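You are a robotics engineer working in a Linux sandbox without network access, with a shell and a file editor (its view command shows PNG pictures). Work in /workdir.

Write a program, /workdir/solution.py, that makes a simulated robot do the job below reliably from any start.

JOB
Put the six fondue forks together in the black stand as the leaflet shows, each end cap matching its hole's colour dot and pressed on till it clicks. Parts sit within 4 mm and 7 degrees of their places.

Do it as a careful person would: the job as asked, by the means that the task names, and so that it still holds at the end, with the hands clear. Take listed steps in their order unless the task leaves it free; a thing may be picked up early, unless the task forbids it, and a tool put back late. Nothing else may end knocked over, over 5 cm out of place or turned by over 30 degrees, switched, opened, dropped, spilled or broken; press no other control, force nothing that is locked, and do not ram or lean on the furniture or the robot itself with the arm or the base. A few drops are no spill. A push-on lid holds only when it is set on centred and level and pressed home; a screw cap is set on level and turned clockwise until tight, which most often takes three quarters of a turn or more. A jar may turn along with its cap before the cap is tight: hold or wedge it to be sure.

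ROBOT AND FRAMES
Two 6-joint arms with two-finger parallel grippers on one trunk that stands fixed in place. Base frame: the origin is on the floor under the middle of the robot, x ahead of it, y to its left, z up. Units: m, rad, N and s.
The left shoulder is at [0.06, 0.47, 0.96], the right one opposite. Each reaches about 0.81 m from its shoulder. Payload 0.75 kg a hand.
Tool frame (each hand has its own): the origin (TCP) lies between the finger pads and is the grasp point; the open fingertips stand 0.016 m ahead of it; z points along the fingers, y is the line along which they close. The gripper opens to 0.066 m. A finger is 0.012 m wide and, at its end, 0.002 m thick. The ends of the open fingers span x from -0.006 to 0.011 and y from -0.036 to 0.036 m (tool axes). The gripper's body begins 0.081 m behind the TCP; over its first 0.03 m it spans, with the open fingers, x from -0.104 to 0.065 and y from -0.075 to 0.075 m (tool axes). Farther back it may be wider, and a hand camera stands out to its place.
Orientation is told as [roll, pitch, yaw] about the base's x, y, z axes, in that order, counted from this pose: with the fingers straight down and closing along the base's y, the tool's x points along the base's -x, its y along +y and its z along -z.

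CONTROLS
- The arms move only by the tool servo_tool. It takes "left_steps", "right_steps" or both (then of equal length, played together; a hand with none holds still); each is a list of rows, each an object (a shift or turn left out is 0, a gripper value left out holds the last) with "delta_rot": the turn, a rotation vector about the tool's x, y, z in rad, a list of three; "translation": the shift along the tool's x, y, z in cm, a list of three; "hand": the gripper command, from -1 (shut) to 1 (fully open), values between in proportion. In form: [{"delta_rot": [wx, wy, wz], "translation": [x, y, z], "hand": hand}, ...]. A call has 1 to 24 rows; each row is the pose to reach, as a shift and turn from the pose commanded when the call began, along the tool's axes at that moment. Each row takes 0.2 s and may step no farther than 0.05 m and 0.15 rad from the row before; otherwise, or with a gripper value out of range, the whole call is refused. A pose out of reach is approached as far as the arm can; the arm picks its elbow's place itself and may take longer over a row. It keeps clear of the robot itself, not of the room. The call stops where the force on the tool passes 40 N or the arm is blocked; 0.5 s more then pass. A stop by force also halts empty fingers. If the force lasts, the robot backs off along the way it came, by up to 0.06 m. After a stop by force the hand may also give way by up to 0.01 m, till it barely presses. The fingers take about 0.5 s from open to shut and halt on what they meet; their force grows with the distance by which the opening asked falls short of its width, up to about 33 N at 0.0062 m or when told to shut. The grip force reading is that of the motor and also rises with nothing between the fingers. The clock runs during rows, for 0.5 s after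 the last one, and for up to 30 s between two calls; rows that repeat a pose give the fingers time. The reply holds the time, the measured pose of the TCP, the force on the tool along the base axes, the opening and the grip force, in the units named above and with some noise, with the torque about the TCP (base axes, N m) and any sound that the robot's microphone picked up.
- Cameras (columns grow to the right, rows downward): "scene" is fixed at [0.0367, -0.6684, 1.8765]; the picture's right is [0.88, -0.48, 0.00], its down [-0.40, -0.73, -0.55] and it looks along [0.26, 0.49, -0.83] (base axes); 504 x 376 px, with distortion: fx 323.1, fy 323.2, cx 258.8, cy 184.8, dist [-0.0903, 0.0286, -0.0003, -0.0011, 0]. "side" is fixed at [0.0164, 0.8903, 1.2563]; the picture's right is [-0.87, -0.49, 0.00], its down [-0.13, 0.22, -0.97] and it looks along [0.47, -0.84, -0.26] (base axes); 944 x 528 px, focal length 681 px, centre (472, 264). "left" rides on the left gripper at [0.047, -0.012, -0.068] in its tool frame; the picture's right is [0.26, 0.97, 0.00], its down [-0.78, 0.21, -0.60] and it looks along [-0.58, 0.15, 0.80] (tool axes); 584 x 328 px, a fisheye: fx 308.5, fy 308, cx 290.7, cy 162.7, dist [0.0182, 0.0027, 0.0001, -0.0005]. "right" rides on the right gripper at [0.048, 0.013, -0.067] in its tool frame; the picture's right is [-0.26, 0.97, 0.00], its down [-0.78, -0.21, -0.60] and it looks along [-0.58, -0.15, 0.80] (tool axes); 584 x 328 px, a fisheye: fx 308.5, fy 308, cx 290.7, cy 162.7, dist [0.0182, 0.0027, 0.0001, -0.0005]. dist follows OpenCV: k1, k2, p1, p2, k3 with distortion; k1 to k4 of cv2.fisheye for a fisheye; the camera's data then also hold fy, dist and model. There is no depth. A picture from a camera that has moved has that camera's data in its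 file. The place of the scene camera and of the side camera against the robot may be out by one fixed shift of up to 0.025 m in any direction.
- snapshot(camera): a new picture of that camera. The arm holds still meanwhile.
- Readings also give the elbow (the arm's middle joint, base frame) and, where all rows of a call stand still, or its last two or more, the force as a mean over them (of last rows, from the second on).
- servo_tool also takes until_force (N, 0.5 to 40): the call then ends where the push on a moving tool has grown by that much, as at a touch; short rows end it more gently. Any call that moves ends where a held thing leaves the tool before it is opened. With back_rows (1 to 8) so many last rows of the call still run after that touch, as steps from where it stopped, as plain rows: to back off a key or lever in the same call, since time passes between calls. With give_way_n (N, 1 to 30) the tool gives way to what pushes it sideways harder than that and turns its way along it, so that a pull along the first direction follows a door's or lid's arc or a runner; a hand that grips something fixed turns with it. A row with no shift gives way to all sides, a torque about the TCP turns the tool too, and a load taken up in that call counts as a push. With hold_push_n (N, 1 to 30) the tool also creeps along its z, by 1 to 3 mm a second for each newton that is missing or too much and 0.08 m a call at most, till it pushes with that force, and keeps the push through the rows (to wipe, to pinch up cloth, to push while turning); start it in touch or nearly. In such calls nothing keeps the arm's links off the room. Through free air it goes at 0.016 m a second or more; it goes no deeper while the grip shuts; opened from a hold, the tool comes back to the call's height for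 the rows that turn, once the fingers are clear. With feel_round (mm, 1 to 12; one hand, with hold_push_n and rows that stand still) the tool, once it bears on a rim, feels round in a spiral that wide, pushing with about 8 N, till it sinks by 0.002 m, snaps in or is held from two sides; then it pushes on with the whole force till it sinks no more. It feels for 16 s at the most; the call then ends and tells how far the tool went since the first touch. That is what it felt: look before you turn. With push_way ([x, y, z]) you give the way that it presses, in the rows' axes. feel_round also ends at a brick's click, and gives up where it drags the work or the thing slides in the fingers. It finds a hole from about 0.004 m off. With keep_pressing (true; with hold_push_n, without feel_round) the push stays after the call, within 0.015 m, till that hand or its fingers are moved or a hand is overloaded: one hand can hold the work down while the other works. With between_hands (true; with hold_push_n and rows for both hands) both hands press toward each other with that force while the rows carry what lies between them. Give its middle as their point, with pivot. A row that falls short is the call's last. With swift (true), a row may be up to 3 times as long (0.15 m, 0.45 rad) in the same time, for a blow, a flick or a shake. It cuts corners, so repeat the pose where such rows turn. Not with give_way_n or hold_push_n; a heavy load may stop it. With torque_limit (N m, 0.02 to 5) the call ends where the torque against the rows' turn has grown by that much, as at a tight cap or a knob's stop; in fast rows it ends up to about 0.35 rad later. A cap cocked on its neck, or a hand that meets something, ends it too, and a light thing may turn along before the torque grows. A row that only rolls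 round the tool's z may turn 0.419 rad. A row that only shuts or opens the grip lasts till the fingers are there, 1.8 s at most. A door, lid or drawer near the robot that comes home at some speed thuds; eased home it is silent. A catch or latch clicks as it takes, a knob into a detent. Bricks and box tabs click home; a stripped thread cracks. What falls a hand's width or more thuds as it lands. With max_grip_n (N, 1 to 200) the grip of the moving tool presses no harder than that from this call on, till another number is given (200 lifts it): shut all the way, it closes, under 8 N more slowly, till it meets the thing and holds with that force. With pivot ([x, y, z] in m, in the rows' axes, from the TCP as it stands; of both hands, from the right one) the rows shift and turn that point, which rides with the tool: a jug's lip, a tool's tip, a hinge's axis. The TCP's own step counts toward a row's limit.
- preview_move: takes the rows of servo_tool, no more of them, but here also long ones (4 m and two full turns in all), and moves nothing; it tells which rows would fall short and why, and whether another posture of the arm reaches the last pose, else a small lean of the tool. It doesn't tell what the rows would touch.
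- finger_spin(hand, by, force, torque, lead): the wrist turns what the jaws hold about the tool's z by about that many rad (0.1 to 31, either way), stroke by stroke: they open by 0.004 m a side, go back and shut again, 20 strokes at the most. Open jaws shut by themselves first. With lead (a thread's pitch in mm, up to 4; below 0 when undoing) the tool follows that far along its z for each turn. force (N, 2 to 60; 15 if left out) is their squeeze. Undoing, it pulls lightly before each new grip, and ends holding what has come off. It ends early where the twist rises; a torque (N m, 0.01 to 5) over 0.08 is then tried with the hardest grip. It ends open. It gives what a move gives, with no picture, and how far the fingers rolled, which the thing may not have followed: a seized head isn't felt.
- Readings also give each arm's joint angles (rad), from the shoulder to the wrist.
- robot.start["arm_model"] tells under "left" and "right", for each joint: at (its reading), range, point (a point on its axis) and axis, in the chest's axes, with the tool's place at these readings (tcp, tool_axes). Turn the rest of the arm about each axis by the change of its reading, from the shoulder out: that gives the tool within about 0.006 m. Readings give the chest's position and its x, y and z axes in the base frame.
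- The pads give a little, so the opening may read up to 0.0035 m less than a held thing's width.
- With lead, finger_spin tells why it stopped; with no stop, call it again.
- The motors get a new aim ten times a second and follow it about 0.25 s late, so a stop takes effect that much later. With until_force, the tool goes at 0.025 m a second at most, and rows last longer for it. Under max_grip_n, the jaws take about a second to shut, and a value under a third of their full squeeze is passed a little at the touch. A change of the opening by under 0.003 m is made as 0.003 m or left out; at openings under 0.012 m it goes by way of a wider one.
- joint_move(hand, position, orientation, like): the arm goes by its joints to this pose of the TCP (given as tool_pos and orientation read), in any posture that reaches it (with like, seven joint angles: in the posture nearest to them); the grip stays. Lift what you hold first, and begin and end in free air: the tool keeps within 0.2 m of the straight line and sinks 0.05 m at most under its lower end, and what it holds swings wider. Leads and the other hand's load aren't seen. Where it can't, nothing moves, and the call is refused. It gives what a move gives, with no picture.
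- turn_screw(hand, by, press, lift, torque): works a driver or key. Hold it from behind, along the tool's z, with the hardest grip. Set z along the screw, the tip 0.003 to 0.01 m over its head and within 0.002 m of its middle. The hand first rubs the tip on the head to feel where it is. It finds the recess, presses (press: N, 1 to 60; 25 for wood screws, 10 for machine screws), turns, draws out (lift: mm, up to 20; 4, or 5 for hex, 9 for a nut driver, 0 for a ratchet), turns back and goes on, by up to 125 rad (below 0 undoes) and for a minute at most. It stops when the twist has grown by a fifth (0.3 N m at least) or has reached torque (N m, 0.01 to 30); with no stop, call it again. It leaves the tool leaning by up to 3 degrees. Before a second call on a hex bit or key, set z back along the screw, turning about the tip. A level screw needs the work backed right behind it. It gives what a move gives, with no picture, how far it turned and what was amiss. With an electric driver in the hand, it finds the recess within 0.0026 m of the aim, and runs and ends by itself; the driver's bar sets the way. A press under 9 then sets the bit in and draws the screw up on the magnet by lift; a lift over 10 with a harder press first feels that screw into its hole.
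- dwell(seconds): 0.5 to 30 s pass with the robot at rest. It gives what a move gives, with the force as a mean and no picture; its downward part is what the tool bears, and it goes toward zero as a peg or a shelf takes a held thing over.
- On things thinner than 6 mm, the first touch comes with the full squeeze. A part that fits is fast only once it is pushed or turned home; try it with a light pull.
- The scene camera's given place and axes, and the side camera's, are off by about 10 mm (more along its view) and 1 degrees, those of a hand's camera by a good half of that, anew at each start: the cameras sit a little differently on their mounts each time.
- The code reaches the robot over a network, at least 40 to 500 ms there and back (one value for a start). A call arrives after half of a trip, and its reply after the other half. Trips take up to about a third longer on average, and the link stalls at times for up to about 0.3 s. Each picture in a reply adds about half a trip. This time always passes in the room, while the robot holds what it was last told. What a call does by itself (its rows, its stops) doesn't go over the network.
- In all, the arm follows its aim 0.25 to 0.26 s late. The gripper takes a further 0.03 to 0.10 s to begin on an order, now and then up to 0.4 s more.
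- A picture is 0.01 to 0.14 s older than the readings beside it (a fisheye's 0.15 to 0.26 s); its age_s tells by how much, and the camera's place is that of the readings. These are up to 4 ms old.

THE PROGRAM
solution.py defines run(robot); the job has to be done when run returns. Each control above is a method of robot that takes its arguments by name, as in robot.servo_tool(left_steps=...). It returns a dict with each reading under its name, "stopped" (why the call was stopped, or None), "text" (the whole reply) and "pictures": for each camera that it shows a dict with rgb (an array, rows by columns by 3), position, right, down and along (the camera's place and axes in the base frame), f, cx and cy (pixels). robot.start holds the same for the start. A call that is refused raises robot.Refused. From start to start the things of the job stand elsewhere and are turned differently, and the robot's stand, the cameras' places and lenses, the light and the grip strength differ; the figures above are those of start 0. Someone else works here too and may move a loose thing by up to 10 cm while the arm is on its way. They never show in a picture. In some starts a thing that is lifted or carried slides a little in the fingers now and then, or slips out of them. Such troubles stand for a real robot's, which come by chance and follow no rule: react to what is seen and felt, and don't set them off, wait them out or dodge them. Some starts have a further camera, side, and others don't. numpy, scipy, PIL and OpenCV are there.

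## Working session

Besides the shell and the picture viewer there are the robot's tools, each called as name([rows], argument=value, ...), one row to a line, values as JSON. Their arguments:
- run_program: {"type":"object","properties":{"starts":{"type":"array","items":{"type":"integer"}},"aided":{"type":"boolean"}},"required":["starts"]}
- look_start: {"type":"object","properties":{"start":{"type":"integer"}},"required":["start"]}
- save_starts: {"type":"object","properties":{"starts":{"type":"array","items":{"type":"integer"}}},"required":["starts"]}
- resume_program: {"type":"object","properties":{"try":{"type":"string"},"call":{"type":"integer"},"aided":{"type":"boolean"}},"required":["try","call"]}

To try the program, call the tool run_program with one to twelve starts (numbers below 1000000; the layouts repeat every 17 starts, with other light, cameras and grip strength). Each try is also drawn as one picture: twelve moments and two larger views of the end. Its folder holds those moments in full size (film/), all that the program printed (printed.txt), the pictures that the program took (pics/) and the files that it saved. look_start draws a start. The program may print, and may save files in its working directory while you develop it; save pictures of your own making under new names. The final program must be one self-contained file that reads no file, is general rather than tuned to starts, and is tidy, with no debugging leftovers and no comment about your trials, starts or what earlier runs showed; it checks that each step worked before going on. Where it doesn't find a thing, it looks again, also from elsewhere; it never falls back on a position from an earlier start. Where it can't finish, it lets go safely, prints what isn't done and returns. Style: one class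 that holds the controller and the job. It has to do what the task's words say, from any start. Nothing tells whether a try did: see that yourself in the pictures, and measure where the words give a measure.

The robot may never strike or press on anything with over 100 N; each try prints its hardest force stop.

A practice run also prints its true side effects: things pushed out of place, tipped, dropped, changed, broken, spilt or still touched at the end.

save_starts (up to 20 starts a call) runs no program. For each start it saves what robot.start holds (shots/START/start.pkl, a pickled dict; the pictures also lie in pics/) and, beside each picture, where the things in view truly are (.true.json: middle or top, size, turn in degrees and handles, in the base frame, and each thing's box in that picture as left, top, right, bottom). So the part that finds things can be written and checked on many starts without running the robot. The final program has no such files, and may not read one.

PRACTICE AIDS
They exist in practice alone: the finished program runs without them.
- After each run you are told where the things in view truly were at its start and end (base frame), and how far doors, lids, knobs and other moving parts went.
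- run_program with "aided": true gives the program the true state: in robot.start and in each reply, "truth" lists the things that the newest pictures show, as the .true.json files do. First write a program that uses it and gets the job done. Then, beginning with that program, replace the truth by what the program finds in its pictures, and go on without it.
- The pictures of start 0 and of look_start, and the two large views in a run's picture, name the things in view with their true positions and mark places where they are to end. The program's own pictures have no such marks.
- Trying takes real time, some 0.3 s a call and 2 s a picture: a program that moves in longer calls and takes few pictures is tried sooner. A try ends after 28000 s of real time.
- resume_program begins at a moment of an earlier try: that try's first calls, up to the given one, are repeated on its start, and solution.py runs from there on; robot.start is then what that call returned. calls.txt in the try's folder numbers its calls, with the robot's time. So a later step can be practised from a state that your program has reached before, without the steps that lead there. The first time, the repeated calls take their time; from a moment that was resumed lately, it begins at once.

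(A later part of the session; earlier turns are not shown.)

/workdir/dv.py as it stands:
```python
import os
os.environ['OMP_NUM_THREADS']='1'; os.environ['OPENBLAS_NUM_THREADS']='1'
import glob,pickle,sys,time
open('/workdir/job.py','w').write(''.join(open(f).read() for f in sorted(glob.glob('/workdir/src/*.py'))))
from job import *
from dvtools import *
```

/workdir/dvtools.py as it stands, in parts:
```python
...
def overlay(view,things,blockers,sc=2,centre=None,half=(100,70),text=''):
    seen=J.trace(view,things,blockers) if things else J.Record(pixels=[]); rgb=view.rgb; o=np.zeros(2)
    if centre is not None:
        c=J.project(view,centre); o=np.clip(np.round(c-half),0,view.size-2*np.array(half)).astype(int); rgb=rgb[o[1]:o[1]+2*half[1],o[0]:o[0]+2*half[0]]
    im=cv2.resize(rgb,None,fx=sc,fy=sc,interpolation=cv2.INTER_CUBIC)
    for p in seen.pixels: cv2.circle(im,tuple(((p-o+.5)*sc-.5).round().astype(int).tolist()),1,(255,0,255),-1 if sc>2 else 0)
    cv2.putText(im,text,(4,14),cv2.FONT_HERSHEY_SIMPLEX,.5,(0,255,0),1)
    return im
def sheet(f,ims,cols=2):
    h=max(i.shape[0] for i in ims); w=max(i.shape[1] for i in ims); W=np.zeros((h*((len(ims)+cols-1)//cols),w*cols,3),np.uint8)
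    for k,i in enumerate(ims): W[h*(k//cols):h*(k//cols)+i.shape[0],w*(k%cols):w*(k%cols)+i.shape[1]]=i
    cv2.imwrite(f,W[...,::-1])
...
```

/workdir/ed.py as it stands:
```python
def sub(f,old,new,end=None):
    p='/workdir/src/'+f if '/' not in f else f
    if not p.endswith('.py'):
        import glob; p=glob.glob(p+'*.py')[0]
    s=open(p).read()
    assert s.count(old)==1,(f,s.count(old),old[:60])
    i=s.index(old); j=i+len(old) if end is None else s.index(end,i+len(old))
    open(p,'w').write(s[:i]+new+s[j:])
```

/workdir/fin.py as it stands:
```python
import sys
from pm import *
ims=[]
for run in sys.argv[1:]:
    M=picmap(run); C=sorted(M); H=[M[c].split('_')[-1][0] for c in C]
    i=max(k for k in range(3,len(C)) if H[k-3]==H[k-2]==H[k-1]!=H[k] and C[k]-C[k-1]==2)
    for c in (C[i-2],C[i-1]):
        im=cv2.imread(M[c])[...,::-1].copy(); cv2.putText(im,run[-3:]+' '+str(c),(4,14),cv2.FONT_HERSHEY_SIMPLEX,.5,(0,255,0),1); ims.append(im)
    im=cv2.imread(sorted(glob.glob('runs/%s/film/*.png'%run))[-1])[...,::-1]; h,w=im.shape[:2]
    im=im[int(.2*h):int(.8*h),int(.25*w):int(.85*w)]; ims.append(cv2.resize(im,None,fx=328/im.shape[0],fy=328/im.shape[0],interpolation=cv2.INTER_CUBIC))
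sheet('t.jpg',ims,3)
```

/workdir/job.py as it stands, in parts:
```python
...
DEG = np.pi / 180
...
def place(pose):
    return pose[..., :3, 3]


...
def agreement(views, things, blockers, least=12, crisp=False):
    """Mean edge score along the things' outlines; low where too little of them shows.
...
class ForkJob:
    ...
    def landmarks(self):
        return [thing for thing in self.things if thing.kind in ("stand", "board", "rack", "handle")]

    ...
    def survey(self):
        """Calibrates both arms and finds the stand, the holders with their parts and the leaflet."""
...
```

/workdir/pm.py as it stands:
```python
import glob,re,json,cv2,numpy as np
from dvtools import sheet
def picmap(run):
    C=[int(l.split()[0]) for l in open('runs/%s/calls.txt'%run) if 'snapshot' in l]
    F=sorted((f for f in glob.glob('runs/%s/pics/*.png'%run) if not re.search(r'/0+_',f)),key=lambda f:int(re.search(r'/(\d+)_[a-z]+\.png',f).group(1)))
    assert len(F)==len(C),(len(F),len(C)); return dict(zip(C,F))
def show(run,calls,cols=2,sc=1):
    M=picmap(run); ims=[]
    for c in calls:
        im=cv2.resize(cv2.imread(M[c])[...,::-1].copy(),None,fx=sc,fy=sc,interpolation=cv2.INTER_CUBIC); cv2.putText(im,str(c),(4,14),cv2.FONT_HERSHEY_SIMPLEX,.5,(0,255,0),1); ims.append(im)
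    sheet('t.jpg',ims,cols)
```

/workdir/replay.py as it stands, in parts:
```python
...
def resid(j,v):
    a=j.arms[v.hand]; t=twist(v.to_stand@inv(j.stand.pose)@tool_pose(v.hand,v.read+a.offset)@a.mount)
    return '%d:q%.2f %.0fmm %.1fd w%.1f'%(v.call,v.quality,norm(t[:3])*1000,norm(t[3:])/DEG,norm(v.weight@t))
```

View /workdir/t.jpg

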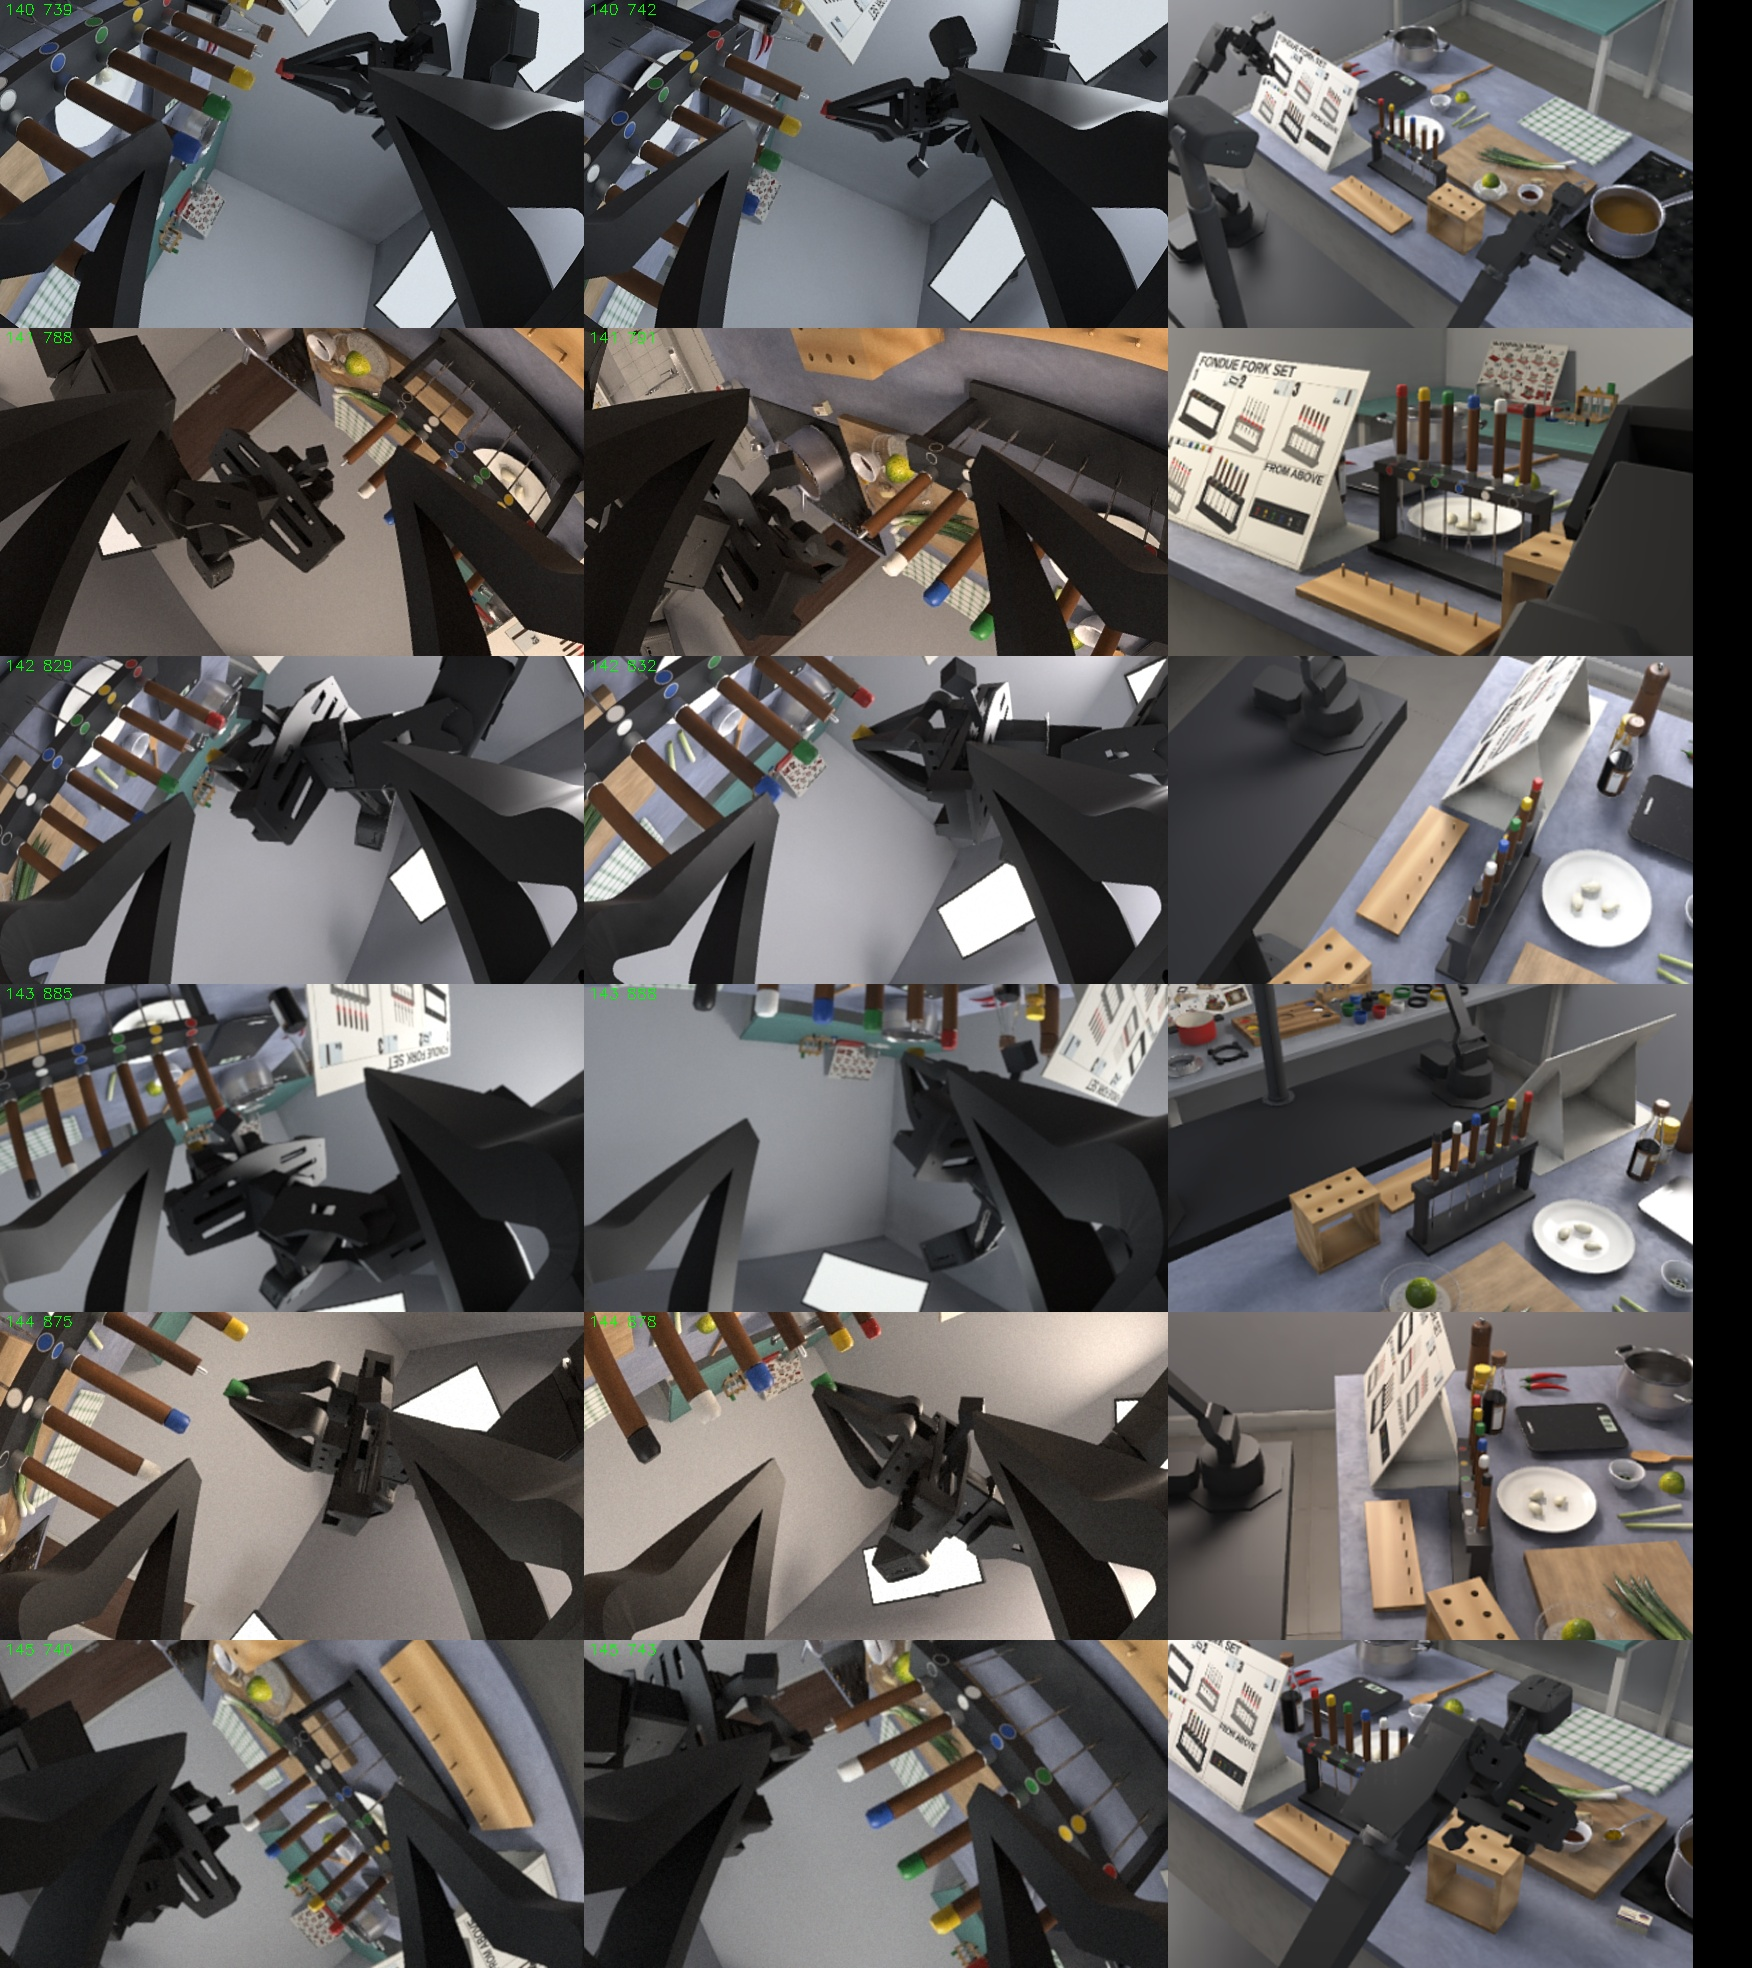

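run_program(starts=[146,147,148,149,150,151])

```text
start 146: the program ran to its end; ended at 1808 s after 839 calls; force stops 0; side effects: none; picture: runs/045_start146/film.png
truly, at the start (base frame, m): fork stand middle [0.505, 0.04, 0.97], turned -90.0 degrees; fork stem middle [0.39, -0.171, 1.023], turned -63.0 degrees; fork handle middle [0.397, 0.165, 0.953], turned -90.0 degrees; fork stem middle [0.428, -0.152, 1.023], turned -63.0 degrees; fork handle middle [0.397, 0.123, 0.953], turned -90.0 degrees; fork stem middle [0.408, -0.207, 1.023], turned -63.0 degrees; fork handle middle [0.397, 0.081, 0.953], turned -90.0 degrees; fork stem middle [0.446, -0.188, 1.023], turned -63.0 degrees; fork handle middle [0.397, 0.039, 0.953], turned -90.0 degrees; fork stem middle [0.426, -0.243, 1.023], turned -63.0 degrees; fork handle middle [0.397, -0.003, 0.953], turned -90.0 degrees; fork stem middle [0.464, -0.224, 1.023], turned -63.0 degrees; fork handle middle [0.397, -0.045, 0.953], turned -90.0 degrees; end cap middle [0.351, 0.039, 0.92], turned -90.0 degrees; end cap middle [0.306, -0.08, 0.908], turned -123.0 degrees; end cap middle [0.294, 0.19, 0.908], turned 94.0 degrees
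truly, at the end (base frame, m): fork stand middle [0.505, 0.04, 0.97], turned -90.0 degrees; fork stem middle [0.505, 0.019, 1.033], turned -16.0 degrees; fork handle middle [0.506, 0.019, 1.093], turned -84.0 degrees; fork stem middle [0.505, 0.145, 1.033], turned -29.0 degrees; fork handle middle [0.506, 0.06, 1.093], turned -79.0 degrees; fork stem middle [0.505, -0.023, 1.033], turned -60.0 degrees; fork handle middle [0.505, 0.102, 1.093], turned -78.0 degrees; fork stem middle [0.505, 0.103, 1.033], turned -43.0 degrees; fork handle middle [0.505, 0.145, 1.093], turned -50.0 degrees; fork stem middle [0.505, -0.065, 1.033], turned -79.0 degrees; fork handle middle [0.505, -0.065, 1.093], turned -54.0 degrees; fork stem middle [0.505, 0.061, 1.033], turned -112.0 degrees; fork handle middle [0.506, -0.023, 1.093], turned -64.0 degrees; end cap middle [0.505, 0.145, 1.143], turned -30.0 degrees; end cap middle [0.505, 0.103, 1.143], turned -164.0 degrees; end cap middle [0.505, 0.061, 1.143], turned -20.0 degrees
Trying again: a cap is not where it should be.
All six forks are together and every cap has clicked.

start 147: the program ran to its end; ended at 2083 s after 1037 calls; force stops 0; side effects: none; picture: runs/045_start147/film.png
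truly, at the start (base frame, m): fork stand middle [0.557, 0.166, 0.97], turned -91.0 degrees; fork stem middle [0.451, -0.101, 1.023], turned -99.0 degrees; fork handle middle [0.427, 0.267, 0.953], turned -90.0 degrees; fork stem middle [0.492, -0.107, 1.023], turned -99.0 degrees; fork handle middle [0.428, 0.225, 0.953], turned -90.0 degrees; fork stem middle [0.444, -0.14, 1.023], turned -99.0 degrees; fork handle middle [0.428, 0.183, 0.953], turned -90.0 degrees; fork stem middle [0.486, -0.147, 1.023], turned -99.0 degrees; fork handle middle [0.428, 0.141, 0.953], turned -90.0 degrees; fork stem middle [0.438, -0.18, 1.023], turned -99.0 degrees; fork handle middle [0.428, 0.099, 0.953], turned -90.0 degrees; fork stem middle [0.48, -0.186, 1.023], turned -99.0 degrees; fork handle middle [0.429, 0.057, 0.953], turned -90.0 degrees; end cap middle [0.382, 0.141, 0.92], turned -90.0 degrees; end cap middle [0.428, 0.009, 0.908], turned 70.0 degrees; end cap middle [0.364, 0.35, 0.908], turned 64.0 degrees
truly, at the end (base frame, m): fork stand middle [0.557, 0.166, 0.97], turned -91.0 degrees; fork stem middle [0.556, 0.102, 1.033], turned -48.0 degrees; fork handle middle [0.555, 0.061, 1.093], turned -32.0 degrees; fork stem middle [0.556, 0.145, 1.033], turned -50.0 degrees; fork handle middle [0.556, 0.102, 1.093], turned -39.0 degrees; fork stem middle [0.56, 0.271, 1.033], turned -5.0 degrees; fork handle middle [0.557, 0.145, 1.093], turned -37.0 degrees; fork stem middle [0.555, 0.061, 1.033], turned -72.0 degrees; fork handle middle [0.558, 0.186, 1.093], turned -41.0 degrees; fork stem middle [0.558, 0.186, 1.033], turned -19.0 degrees; fork handle middle [0.56, 0.229, 1.093], turned -13.0 degrees; fork stem middle [0.559, 0.229, 1.033], turned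 -46.0 degrees; fork handle middle [0.56, 0.27, 1.093], turned -20.0 degrees; end cap middle [0.56, 0.271, 1.143], turned -139.0 degrees; end cap middle [0.559, 0.229, 1.143], turned 2.0 degrees; end cap middle [0.558, 0.186, 1.143], turned -66.0 degrees
All six forks are together and every cap has clicked.

start 148: the program ran to its end; ended at 1769 s after 865 calls; force stops 0; side effects: none; picture: runs/045_start148/film.png
truly, at the start (base frame, m): fork stand middle [0.505, 0.116, 0.97], turned -85.0 degrees; fork stem middle [0.355, -0.157, 1.023], turned -70.0 degrees; fork handle middle [0.416, 0.193, 0.953], turned -91.0 degrees; fork stem middle [0.394, -0.143, 1.023], turned -70.0 degrees; fork handle middle [0.415, 0.151, 0.953], turned -91.0 degrees; fork stem middle [0.369, -0.195, 1.023], turned -70.0 degrees; fork handle middle [0.414, 0.109, 0.953], turned -91.0 degrees; fork stem middle [0.408, -0.18, 1.023], turned -70.0 degrees; fork handle middle [0.412, 0.067, 0.953], turned -91.0 degrees; fork stem middle [0.382, -0.232, 1.023], turned -70.0 degrees; fork handle middle [0.411, 0.025, 0.953], turned -91.0 degrees; fork stem middle [0.422, -0.218, 1.023], turned -70.0 degrees; fork handle middle [0.41, -0.017, 0.953], turned -91.0 degrees; end cap middle [0.367, 0.068, 0.92], turned -91.0 degrees; end cap middle [0.364, -0.015, 0.92], turned -91.0 degrees; end cap middle [0.309, 0.193, 0.908], turned -175.0 degrees
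truly, at the end (base frame, m): fork stand middle [0.505, 0.116, 0.97], turned -85.0 degrees; fork stem middle [0.512, 0.054, 1.033], turned -2.0 degrees; fork handle middle [0.512, 0.053, 1.093], turned -77.0 degrees; fork stem middle [0.503, 0.137, 1.033], turned -46.0 degrees; fork handle middle [0.508, 0.095, 1.093], turned -78.0 degrees; fork stem middle [0.499, 0.179, 1.033], turned -29.0 degrees; fork handle middle [0.503, 0.137, 1.093], turned -73.0 degrees; fork stem middle [0.495, 0.221, 1.033], turned 5.0 degrees; fork handle middle [0.5, 0.178, 1.093], turned -31.0 degrees; fork stem middle [0.515, 0.012, 1.033], turned -52.0 degrees; fork handle middle [0.495, 0.221, 1.093], turned -50.0 degrees; fork stem middle [0.508, 0.095, 1.033], turned -100.0 degrees; fork handle middle [0.516, 0.012, 1.093], turned -19.0 degrees; end cap middle [0.495, 0.221, 1.143], turned 15.0 degrees; end cap middle [0.499, 0.179, 1.143], turned -123.0 degrees; end cap middle [0.503, 0.137, 1.143], turned -176.0 degrees
All six forks are together and every cap has clicked.

start 149: the program ran to its end; ended at 1814 s after 813 calls; force stops 0; side effects: none; picture: runs/045_start149/film.png
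truly, at the start (base frame, m): fork stand middle [0.505, -0.11, 0.97], turned -90.0 degrees; fork stem middle [0.387, -0.364, 1.023], turned -76.0 degrees; fork handle middle [0.397, 0.015, 0.953], turned -90.0 degrees; fork stem middle [0.428, -0.354, 1.023], turned -76.0 degrees; fork handle middle [0.397, -0.027, 0.953], turned -90.0 degrees; fork stem middle [0.397, -0.403, 1.023], turned -76.0 degrees; fork handle middle [0.397, -0.069, 0.953], turned -90.0 degrees; fork stem middle [0.438, -0.393, 1.023], turned -76.0 degrees; fork handle middle [0.397, -0.111, 0.953], turned -90.0 degrees; fork stem middle [0.407, -0.442, 1.023], turned -76.0 degrees; fork handle middle [0.397, -0.153, 0.953], turned -90.0 degrees; fork stem middle [0.448, -0.432, 1.023], turned -76.0 degrees; fork handle middle [0.397, -0.195, 0.953], turned -90.0 degrees; end cap middle [0.355, -0.146, 0.92], turned -128.0 degrees; end cap middle [0.327, -0.227, 0.907], turned 125.0 degrees; end cap middle [0.323, 0.02, 0.908], turned -66.0 degrees
truly, at the end (base frame, m): fork stand middle [0.505, -0.11, 0.97], turned -90.0 degrees; fork stem middle [0.505, -0.005, 1.033], turned -20.0 degrees; fork handle middle [0.506, -0.215, 1.093], turned -81.0 degrees; fork stem middle [0.505, -0.131, 1.033], turned -30.0 degrees; fork handle middle [0.506, -0.173, 1.093], turned -82.0 degrees; fork stem middle [0.505, -0.047, 1.033], turned -5.0 degrees; fork handle middle [0.506, -0.132, 1.093], turned -89.0 degrees; fork stem middle [0.505, -0.173, 1.033], turned -30.0 degrees; fork handle middle [0.506, -0.088, 1.093], turned -84.0 degrees; fork stem middle [0.505, -0.089, 1.033], turned -25.0 degrees; fork handle middle [0.505, -0.047, 1.093], turned -70.0 degrees; fork stem middle [0.505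, -0.215, 1.033], turned -23.0 degrees; fork handle middle [0.505, -0.005, 1.093], turned -63.0 degrees; end cap middle [0.505, -0.005, 1.143], turned -88.0 degrees; end cap middle [0.505, -0.047, 1.143], turned -94.0 degrees; end cap middle [0.505, -0.089, 1.143], turned -120.0 degrees
Trying again: a cap is not where it should be.
All six forks are together and every cap has clicked.

start 150: the program ran to its end; ended at 1811 s after 876 calls; force stops 0; side effects: none; picture: runs/045_start150/film.png
truly, at the start (base frame, m): fork stand middle [0.506, 0.111, 0.97], turned -80.0 degrees; fork stem middle [0.372, -0.146, 1.023], turned -87.0 degrees; fork handle middle [0.405, 0.207, 0.953], turned -90.0 degrees; fork stem middle [0.414, -0.144, 1.023], turned -87.0 degrees; fork handle middle [0.405, 0.165, 0.953], turned -90.0 degrees; fork stem middle [0.374, -0.186, 1.023], turned -87.0 degrees; fork handle middle [0.404, 0.123, 0.953], turned -90.0 degrees; fork stem middle [0.416, -0.184, 1.023], turned -87.0 degrees; fork handle middle [0.404, 0.081, 0.953], turned -90.0 degrees; fork stem middle [0.376, -0.226, 1.023], turned -87.0 degrees; fork handle middle [0.404, 0.039, 0.953], turned -90.0 degrees; fork stem middle [0.418, -0.224, 1.023], turned -87.0 degrees; fork handle middle [0.404, -0.003, 0.953], turned -90.0 degrees; end cap middle [0.358, 0.081, 0.92], turned -90.0 degrees; end cap middle [0.358, -0.003, 0.92], turned -90.0 degrees; end cap middle [0.318, 0.235, 0.908], turned 80.0 degrees
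truly, at the end (base frame, m): fork stand middle [0.506, 0.111, 0.97], turned -80.0 degrees; fork stem middle [0.503, 0.131, 1.033], turned -15.0 degrees; fork handle middle [0.517, 0.048, 1.093], turned -80.0 degrees; fork stem middle [0.496, 0.173, 1.033], turned -42.0 degrees; fork handle middle [0.511, 0.09, 1.093], turned -74.0 degrees; fork stem middle [0.517, 0.048, 1.033], turned -40.0 degrees; fork handle middle [0.503, 0.131, 1.093], turned -70.0 degrees; fork stem middle [0.51, 0.09, 1.033], turned -52.0 degrees; fork handle middle [0.497, 0.173, 1.093], turned -27.0 degrees; fork stem middle [0.524, 0.007, 1.033], turned -53.0 degrees; fork handle middle [0.489, 0.213, 1.093], turned -52.0 degrees; fork stem middle [0.489, 0.214, 1.033], turned -45.0 degrees; fork handle middle [0.525, 0.007, 1.093], turned -56.0 degrees; end cap middle [0.489, 0.214, 1.143], turned 9.0 degrees; end cap middle [0.496, 0.173, 1.143], turned -106.0 degrees; end cap middle [0.503, 0.131, 1.143], turned 11.0 degrees
Trying again: a cap is not where it should be.
All six forks are together and every cap has clicked.

start 151: the program crashed; ended at 165 s after 61 calls; force stops 0; side effects: none; picture: runs/045_start151/film.png
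truly, at the start (base frame, m): fork stand middle [0.503, -0.012, 0.97], turned -90.0 degrees; fork stem middle [0.424, -0.234, 1.023], turned -120.0 degrees; fork handle middle [0.397, 0.115, 0.953], turned -90.0 degrees; fork stem middle [0.46, -0.254, 1.023], turned -120.0 degrees; fork handle middle [0.397, 0.073, 0.953], turned -90.0 degrees; fork stem middle [0.404, -0.268, 1.023], turned -120.0 degrees; fork handle middle [0.397, 0.031, 0.953], turned -90.0 degrees; fork stem middle [0.44, -0.289, 1.023], turned -120.0 degrees; fork handle middle [0.397, -0.011, 0.953], turned -90.0 degrees; fork stem middle [0.384, -0.303, 1.023], turned -120.0 degrees; fork handle middle [0.397, -0.053, 0.953], turned -90.0 degrees; fork stem middle [0.42, -0.324, 1.023], turned -120.0 degrees; fork handle middle [0.397, -0.095, 0.953], turned -90.0 degrees; end cap middle [0.351, -0.011, 0.92], turned -90.0 degrees; end cap middle [0.385, -0.14, 0.908], turned -109.0 degrees; end cap middle [0.321, 0.194, 0.908], turned -165.0 degrees
truly, at the end (base frame, m): fork stand middle [0.503, -0.012, 0.97], turned -90.0 degrees; fork stem middle [0.424, -0.234, 1.023], turned -120.0 degrees; fork handle middle [0.397, 0.115, 0.953], turned -90.0 degrees; fork stem middle [0.46, -0.254, 1.023], turned -120.0 degrees; fork handle middle [0.397, 0.073, 0.953], turned -90.0 degrees; fork stem middle [0.404, -0.268, 1.023], turned -120.0 degrees; fork handle middle [0.397, 0.031, 0.953], turned -90.0 degrees; fork stem middle [0.44, -0.289, 1.023], turned -120.0 degrees; fork handle middle [0.397, -0.011, 0.953], turned -90.0 degrees; fork stem middle [0.384, -0.303, 1.023], turned -120.0 degrees; fork handle middle [0.397, -0.053, 0.953], turned -90.0 degrees; fork stem middle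 [0.42, -0.324, 1.023], turned -120.0 degrees; fork handle middle [0.397, -0.095, 0.953], turned -90.0 degrees; end cap middle [0.351, -0.011, 0.92], turned -90.0 degrees; end cap middle [0.385, -0.14, 0.908], turned -109.0 degrees; end cap middle [0.321, 0.194, 0.908], turned -165.0 degrees
Traceback (most recent call last):
  File "solution.py", line 1818, in run
    ForkJob(robot).run()
    ~~~~~~~~~~~~~~~~~~^^
  File "solution.py", line 1806, in run
    self.assemble(kind)
    ~~~~~~~~~~~~~^^^^^^
  File "solution.py", line 1784, in assemble
    self.work_on(kind)
    ~~~~~~~~~~~~^^^^^^
  File "solution.py", line 1767, in work_on
    self.survey()
    ~~~~~~~~~~~^^
  File "solution.py", line 1173, in survey
    self.stand_views(hand, views, (0.2, 0.3))
    ~~~~~~~~~~~~~~~~^^^^^^^^^^^^^^^^^^^^^^^^^
  File "solution.py", line 1063, in stand_views
    if view and self.register(view, *((12, 2.5, (-1, 0, 1)) if agreeing() < 3 else (5, 0.8))):
                                                               ~~~~~~~~^^
  File "solution.py", line 1058, in agreeing
    return sum(view.hand == hand and view.agrees for view in views)
  File "solution.py", line 1058, in <genexpr>
    return sum(view.hand == hand and view.agrees for view in views)
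                                     ^^^^^^^^^^^
AttributeError: 'types.SimpleNamespace' object has no attribute 'agrees'
```

```bash
cd /workdir && cmp solution.py keep/job_v042.py && python3 fin.py 045_start1{46,47,48,49,50} && grep -n "\.agrees\|\.quality\|\.hole\b\|\.home\b\|\.relayed\|\.to_stand\|\.weight\|getattr" job.py
```

```text
172:                  hulls=sum((getattr(piece, "hulls", []) for piece in pieces), []),
173:                  prisms=sum((getattr(piece, "prisms", []) for piece in pieces), []))
978:            tries.append((view.quality, view.pose))
988:        view.weight = np.linalg.cholesky(inv(spread + floor)).T
989:        view.to_stand = inv(view.pose) @ self.stand.pose
990:        view.quality = agreement([view], self.landmarks(), self.things, 200)
991:        return view.quality > 0.3
1005:            return np.concatenate([view.weight @ twist(view.to_stand @ pose) for view, pose in zip(views, poses)]
1016:            view.pose, view.agrees = self.stand.pose @ inv(view.to_stand), norm(miss) < 14
1023:            tries.append((view.quality, guess @ view.to_stand))
1027:        view.pose, self.stand.pose = guess, guess @ view.to_stand if shown else known
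1043:                if view.quality > 0.45 and in_sight(view, dots, []).sum() > 4:
1058:            return sum(view.hand == hand and view.agrees for view in views)
1126:            if view.quality < 0.5:
1130:        views = [view for view in views if view.quality > 0.4]
1250:            part.quality = np.mean([self.weigh(views, part) for views in view_sets])
1252:        for part in sorted(parts, key=lambda part: -part.quality):
1254:            if part.quality > 0.35 and all(distance_to(other, carry(part.pose, axis)).min() > 3 * MM
1274:            part.hole = self.hole_for(views, part)
1275:            return part.hole in set(self.open_holes("cap")) - {cap.hole for cap in self.loose("cap")}
1317:            part = next((part for part in parts if part.quality > 0.45 and self.is_wanted(views, part)), None)
1343:                if part.quality < 0.58 or is_fallen(part) or self.unrest:
1359:            if norm(place(part.pose) - place(seat)) < 6 * MM and getattr(part, "hole", hole) == hole:
1437:                if fork and not getattr(fork[0], "relayed", False):
1458:            parts = [part for part in loose if getattr(part, "hole", hole) == hole]
1478:        part.quality = agreement([view], [part], self.things, crisp=part.kind == "cap")
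1479:        if part.kind == "cap" and self.hole_for([view], part) not in (part.hole, None):
1480:            part.quality = 0
1485:        if part.quality < least:
1521:        part.relayed = self.unseat(part)
1636:        part.quality = agreement(views + [own], [part], self.things)
1708:        part.pose, part.home = seat, self.clicked
1732:        cap.home = self.clicked
1733:        if not cap.home:
1741:        return [fork[2] for fork in self.forks if len(fork) == 3 and not getattr(fork[2], "home", False)]
```

View /workdir/t.jpg

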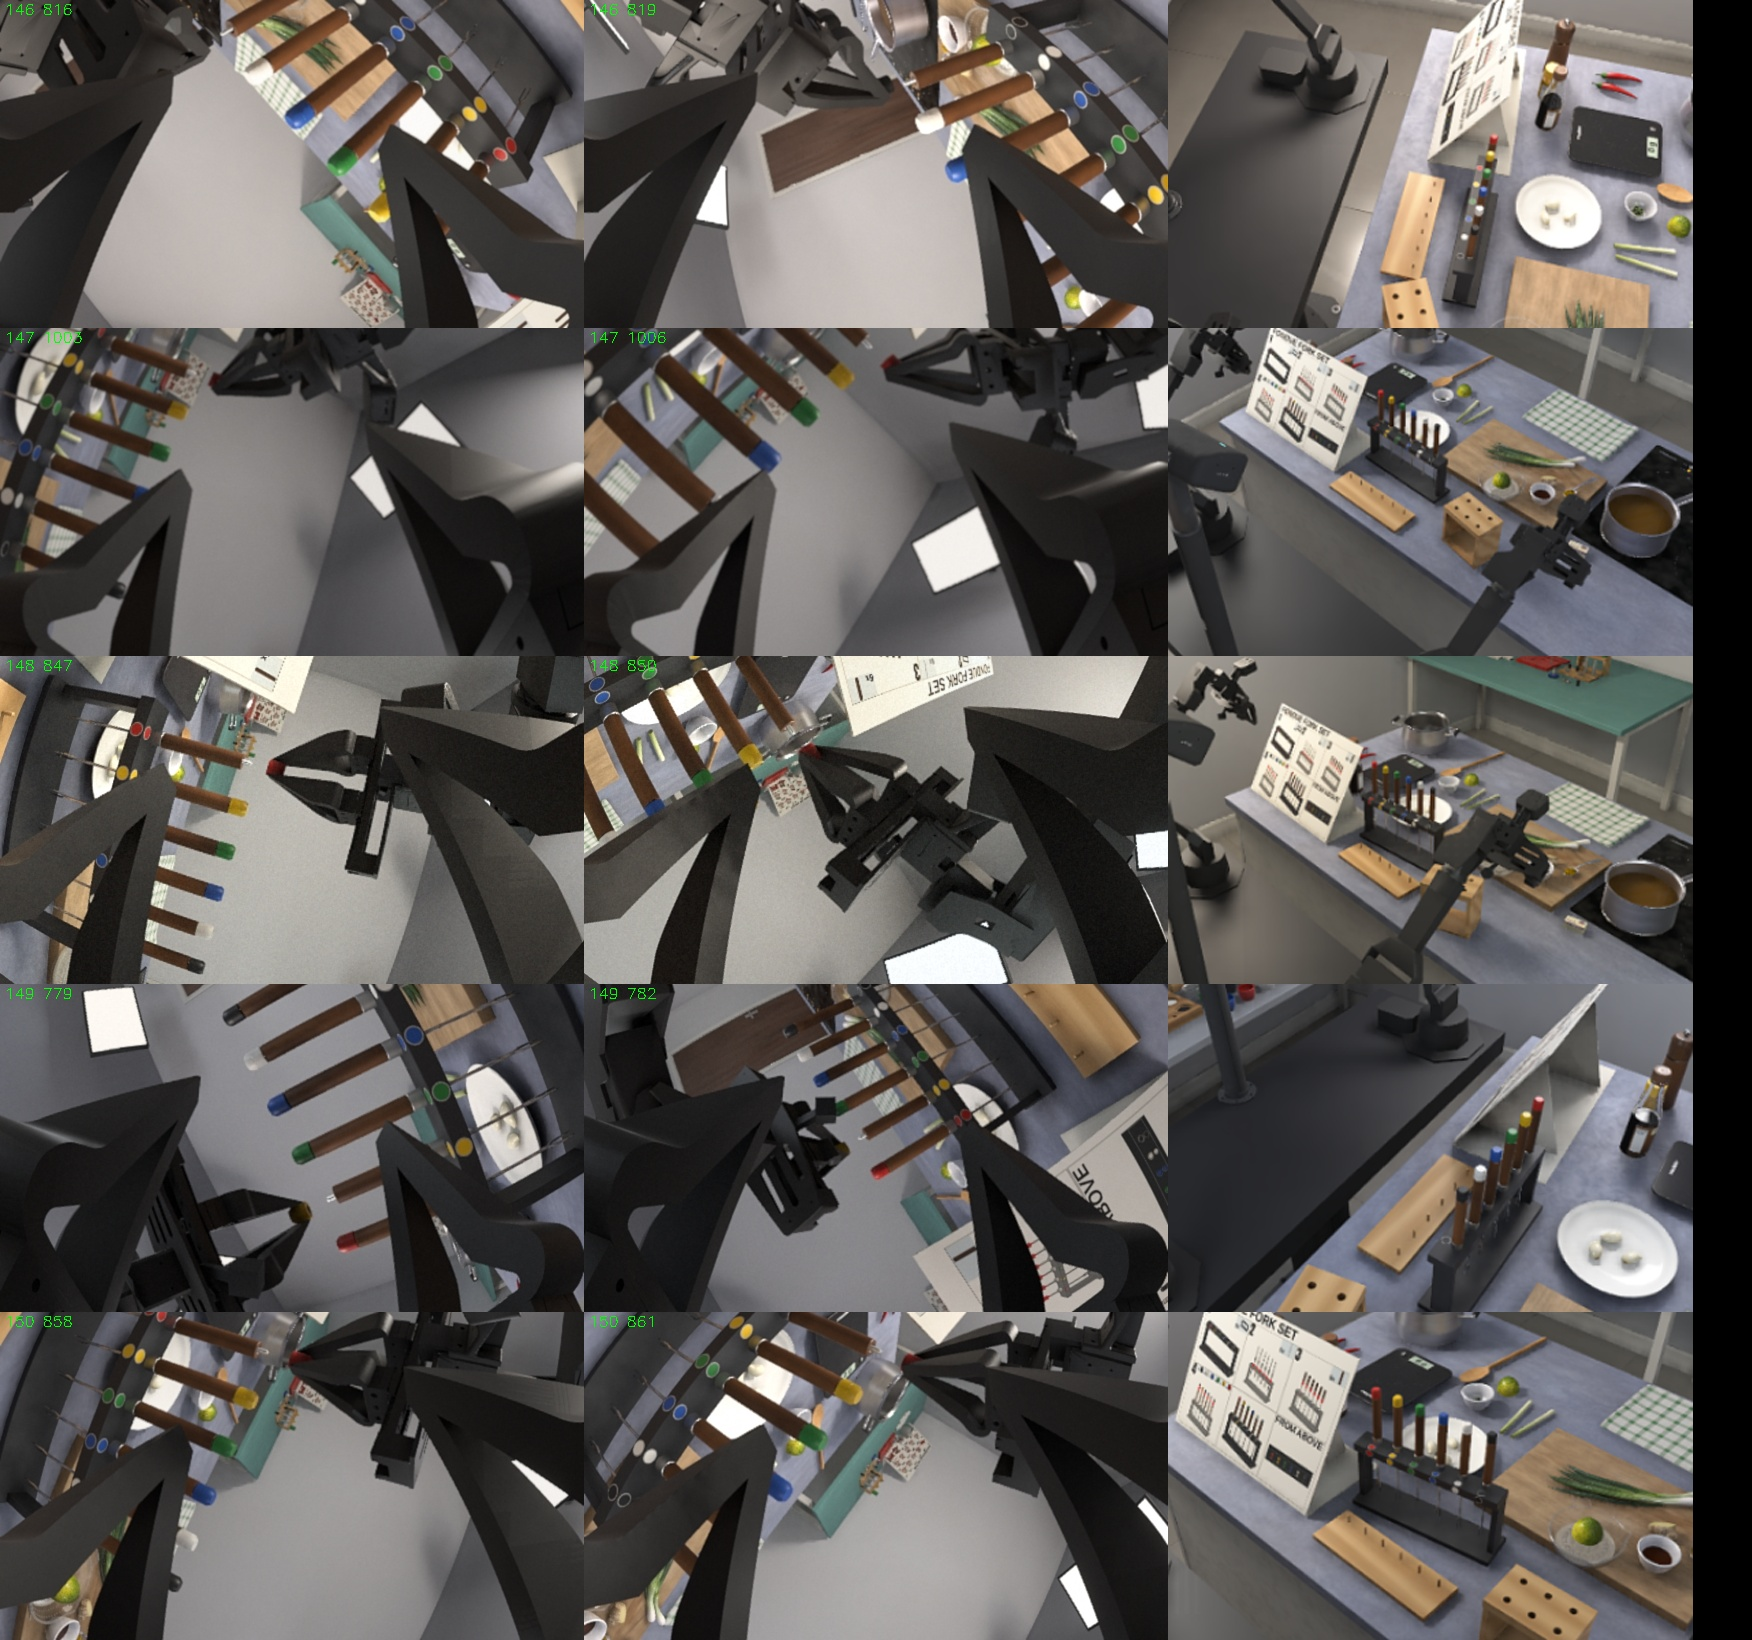

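save_starts(starts=[141,142,143,144,145,146,147,148,149,150,151])

```text
shots/141: start.pkl, pics/000_scene.true.json, pics/000_right.true.json, pics/000_left.true.json, pics/000_side.true.json
shots/142: start.pkl, pics/000_scene.true.json, pics/000_right.true.json, pics/000_left.true.json, pics/000_side.true.json
shots/143: start.pkl, pics/000_scene.true.json, pics/000_right.true.json, pics/000_left.true.json, pics/000_side.true.json
shots/144: start.pkl, pics/000_scene.true.json, pics/000_right.true.json, pics/000_left.true.json, pics/000_side.true.json
shots/145: start.pkl, pics/000_scene.true.json, pics/000_right.true.json, pics/000_left.true.json, pics/000_side.true.json
shots/146: start.pkl, pics/000_scene.true.json, pics/000_right.true.json, pics/000_left.true.json, pics/000_side.true.json
shots/147: start.pkl, pics/000_scene.true.json, pics/000_right.true.json, pics/000_left.true.json, pics/000_side.true.json
shots/148: start.pkl, pics/000_scene.true.json, pics/000_right.true.json, pics/000_left.true.json, pics/000_side.true.json
shots/149: start.pkl, pics/000_scene.true.json, pics/000_right.true.json, pics/000_left.true.json, pics/000_side.true.json
shots/150: start.pkl, pics/000_scene.true.json, pics/000_right.true.json, pics/000_left.true.json, pics/000_side.true.json
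shots/151: start.pkl, pics/000_scene.true.json, pics/000_right.true.json, pics/000_left.true.json, pics/000_side.true.json
```

```bash
cd /workdir && python3 - <<'EOF'
from ed import sub
sub('c_','fields={}, own_hand=[], other_hand=[],','fields={}, own_hand=[], other_hand=[], agrees=False,')
sub('d_','self.failures = (RuntimeError, robot.Refused)','self.failures = (RuntimeError, ValueError, cv2.error, robot.Refused)')
sub('g_','''        part.quality = agreement(views + [own], [part], self.things)
        return own
''','')
sub('e_','''        """Fits the joint offsets of both arms and the stand's pose to registered views."""''','''        """Fits the joint offsets of both arms and the stand's pose to registered views,
        and marks the views that agree with the result."""''')
EOF
cat > t50.py <<'EOF'
from replay import *
class R(Replay):
    def calibrate(s,views):
        super().calibrate(views); s.V=list(views)
    def adjust(s,views):
        super().adjust(views); s.All=views
for run in sys.argv[1:]:
    run=run.split('/')[-1]; j=R(run); print(run[-3:],end=' ')
    try: j.survey()
    except (IndexError,RuntimeError) as e: print('ended:',repr(e))
    print([(t.kind,(place(t.pose)[:2]*1000).round(),round(np.arctan2(t.pose[1,0],t.pose[0,0])/DEG)) for t in j.things if t.kind in('stand','board','rack','leaflet')])
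    print('    ',' '.join(resid(j,v).split()[0]+'/'+resid(j,v).split()[-1]+('' if v.agrees else '!') for v in j.All),flush=True)
    if run.endswith('151'): sheet('t.jpg',[overlay(v,j.landmarks(),j.things,1,text=str(v.call)) for v in j.All],3)
EOF
python3 -c "import dv"; (python3 t50.py runs/044* > o1.txt 2>&1 &) ; sleep 2; python3 t50.py runs/045* > o2.txt 2>&1; sleep 25; cat o1.txt o2.txt
```

```text
140 [('stand', array([505., 178.]), -89), ('board', array([360., 180.]), -90), ('rack', array([441., -68.]), -87), ('leaflet', array([356., 384.]), -92)]
     14:q0.69/w3.7 17:q0.58/w10.7 21:q0.57/w8.8 24:q0.57/w4.3 28:q0.68/w2.4 31:q0.63/w2.4 36:q0.69/w2.7 41:q0.66/w2.0 45:q0.69/w2.4 48:q0.69/w3.8 52:q0.63/w2.5 55:q0.61/w2.8 60:q0.75/w4.3 64:q0.70/w7.3 68:q0.54/w10.3 73:q0.73/w2.9 76:q0.66/w5.3 79:q0.70/w0.7
141 [('stand', array([512.,  17.]), -94), ('board', array([361.,   2.]), -90), ('rack', array([ 382., -225.]), -89), ('leaflet', array([367., 180.]), -90)]
     11:q0.69/w1.8 14:q0.53/w2.7 17:q0.63/w4.1 22:q0.68/w2.4 28:q0.66/w3.3 31:q0.58/w4.8 34:q0.51/w6.5 38:q0.60/w4.3 42:q0.62/w1.8 45:q0.69/w1.6 49:q0.71/w4.7 52:q0.66/w2.5 57:q0.69/w3.1 60:q0.69/w2.0 63:q0.62/w4.1 67:q0.62/w6.0 72:q0.72/w4.8 77:q0.68/w2.4
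142 [('stand', array([570., 156.]), -91), ('board', array([416., 174.]), -92), ('rack', array([ 411., -116.]), -104), ('leaflet', array([388., 326.]), -91)]
     14:q0.66/w2.5 17:q0.63/w4.5 22:q0.72/w3.8 26:q0.64/w4.2 31:q0.64/w1.6 34:q0.57/w2.7 37:q0.57/w3.5 40:q0.67/w3.5 45:q0.67/w2.3 48:q0.69/w2.2 52:q0.56/w3.1 55:q0.62/w2.4 59:q0.69/w3.3 63:q0.76/w1.8 67:q0.62/w9.1 71:q0.58/w6.4 74:q0.62/w2.6 77:q0.63/w3.1
143 [('stand', array([506.,  92.]), -90), ('board', array([364.,  96.]), -87), ('rack', array([ 420., -162.]), -88), ('leaflet', array([304., 298.]), -92)]
     11:q0.69/w3.1 14:q0.54/w5.5 18:q0.67/w2.5 23:q0.71/w4.5 29:q0.65/w1.8 32:q0.55/w3.3 37:q0.60/w7.0 42:q0.61/w4.3 47:q0.64/w3.0 50:q0.68/w6.0 54:q0.47/w3.9 57:q0.66/w1.3 61:q0.72/w3.3 64:q0.64/w3.0 68:q0.64/w5.2 73:q0.65/w4.1 76:q0.61/w3.3 79:q0.68/w5.6
144 [('stand', array([513., 169.]), -96), ('board', array([376., 162.]), -90), ('rack', array([465., -95.]), -74), ('leaflet', array([345., 342.]), -91)]
     14:q0.69/w3.6 18:q0.62/w5.8 21:q0.63/w3.8 24:q0.62/w2.6 28:q0.66/w3.0 31:q0.53/w2.3 36:q0.69/w3.7 40:q0.61/w3.7 44:q0.69/w3.5 47:q0.68/w4.7 51:q0.54/w4.5 54:q0.69/w4.1 58:q0.69/w2.8 63:q0.72/w2.8 67:q0.69/w3.5 72:q0.60/w4.4 76:q0.64/w6.1 79:q0.60/w4.0
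145 [('stand', array([481.,   8.]), -87), ('board', array([374.,  16.]), -89), ('rack', array([ 461., -284.]), -80), ('leaflet', array([331., 197.]), -91)]
     11:q0.64/w1.3 14:q0.57/w3.2 18:q0.63/w2.4 21:q0.58/w5.7 25:q0.67/w2.2 30:q0.65/w3.7 35:q0.57/w4.0 38:q0.60/w3.3 42:q0.45/w2.3 45:q0.68/w1.7 49:q0.59/w2.2 52:q0.67/w3.9 57:q0.67/w4.5 60:q0.68/w3.1 65:q0.72/w2.2 71:q0.72/w5.0 74:q0.64/w3.7 77:q0.71/w2.3
146 [('stand', array([509.,  42.]), -90), ('board', array([379.,  62.]), -90), ('rack', array([ 432., -196.]), -63), ('leaflet', array([368., 237.]), -88)]
     12:q0.72/w1.6 15:q0.60/w3.4 18:q0.61/w2.2 23:q0.69/w2.2 29:q0.69/w2.3 32:q0.54/w4.5 36:q0.65/w2.7 41:q0.62/w3.1 47:q0.69/w3.9 50:q0.70/w1.4 54:q0.69/w2.8 57:q0.69/w3.7 61:q0.61/w7.3 64:q0.61/w5.3 68:q0.67/w2.2 73:q0.63/w5.7 76:q0.70/w5.4 79:q0.68/w1.8
147 [('stand', array([556., 167.]), -91), ('board', array([406., 164.]), -90), ('rack', array([ 465., -142.]), -99), ('leaflet', array([419., 333.]), -90)]
     14:q0.68/w1.2 17:q0.63/w2.7 20:q0.62/w3.1 23:q0.70/w3.3 28:q0.67/w4.1 31:q0.51/w4.1 34:q0.60/w5.0 37:q0.60/w6.8 44:q0.71/w2.7 47:q0.70/w3.1 51:q0.59/w4.0 54:q0.68/w5.6 58:q0.64/w5.2 62:q0.57/w2.5 66:q0.61/w6.1 70:q0.64/w8.4 73:q0.63/w11.6 77:q0.69/w6.8
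148 [('stand', array([502., 115.]), -85), ('board', array([388.,  89.]), -92), ('rack', array([ 385., -188.]), -70), ('leaflet', array([359., 292.]), -92)]
     14:q0.65/w1.5 17:q0.56/w3.9 20:q0.59/w3.4 25:q0.70/w2.5 33:q0.68/w3.8 38:q0.62/w2.8 42:q0.56/w2.9 45:q0.62/w1.7 50:q0.65/w1.8 53:q0.68/w2.0 60:q0.66/w2.4 64:q0.69/w4.2 67:q0.62/w5.8 70:q0.63/w5.2 75:q0.69/w5.5 78:q0.63/w2.9 81:q0.69/w2.8
149 [('stand', array([ 509., -117.]), -91), ('board', array([379., -96.]), -91), ('rack', array([ 419., -405.]), -76), ('leaflet', array([332.,  73.]), -88)]
     11:q0.68/w1.5 14:q0.55/w3.5 17:q0.65/w4.3 20:q0.59/w3.5 25:q0.67/w1.2 28:q0.59/w2.6 31:q0.64/w1.6 34:q0.66/w4.1 38:q0.54/w5.8 41:q0.69/w2.1 45:q0.66/w3.0 48:q0.69/w3.3 52:q0.70/w4.9 55:q0.68/w3.4 58:q0.73/w4.6 62:q0.67/w3.6 65:q0.69/w3.5 69:q0.64/w3.5
150 [('stand', array([507., 114.]), -80), ('board', array([384., 104.]), -89), ('rack', array([ 401., -183.]), -87), ('leaflet', array([367., 283.]), -89)]
     14:q0.67/w2.7 17:q0.56/w5.4 21:q0.65/w2.0 24:q0.68/w2.6 28:q0.69/w3.2 33:q0.63/w3.7 39:q0.57/w6.0 42:q0.64/w4.0 47:q0.65/w4.3 50:q0.68/w3.5 54:q0.54/w3.7 57:q0.66/w3.3 61:q0.65/w4.7 65:q0.72/w2.5 70:q0.71/w3.2 74:q0.66/w4.6 78:q0.71/w4.4 81:q0.62/w5.1
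151 ended: IndexError('list index out of range')
[('stand', array([501., -12.]), -90), ('board', array([373.,  10.]), -90), ('rack', array([ 422., -279.]), -120), ('leaflet', array([354., 166.]), -91)]
     11:q0.67/w2.5 14:q0.53/w2.3 17:q0.66/w1.1 22:q0.65/w1.3 28:q0.66/w2.1 31:q0.60/w2.3 36:q0.66/w2.4 41:q0.65/w2.3 46:q0.34/w6.3 49:q0.66/w1.9 53:q0.61/w1.2 56:q0.68/w1.7 61:q0.70/w2.3
```

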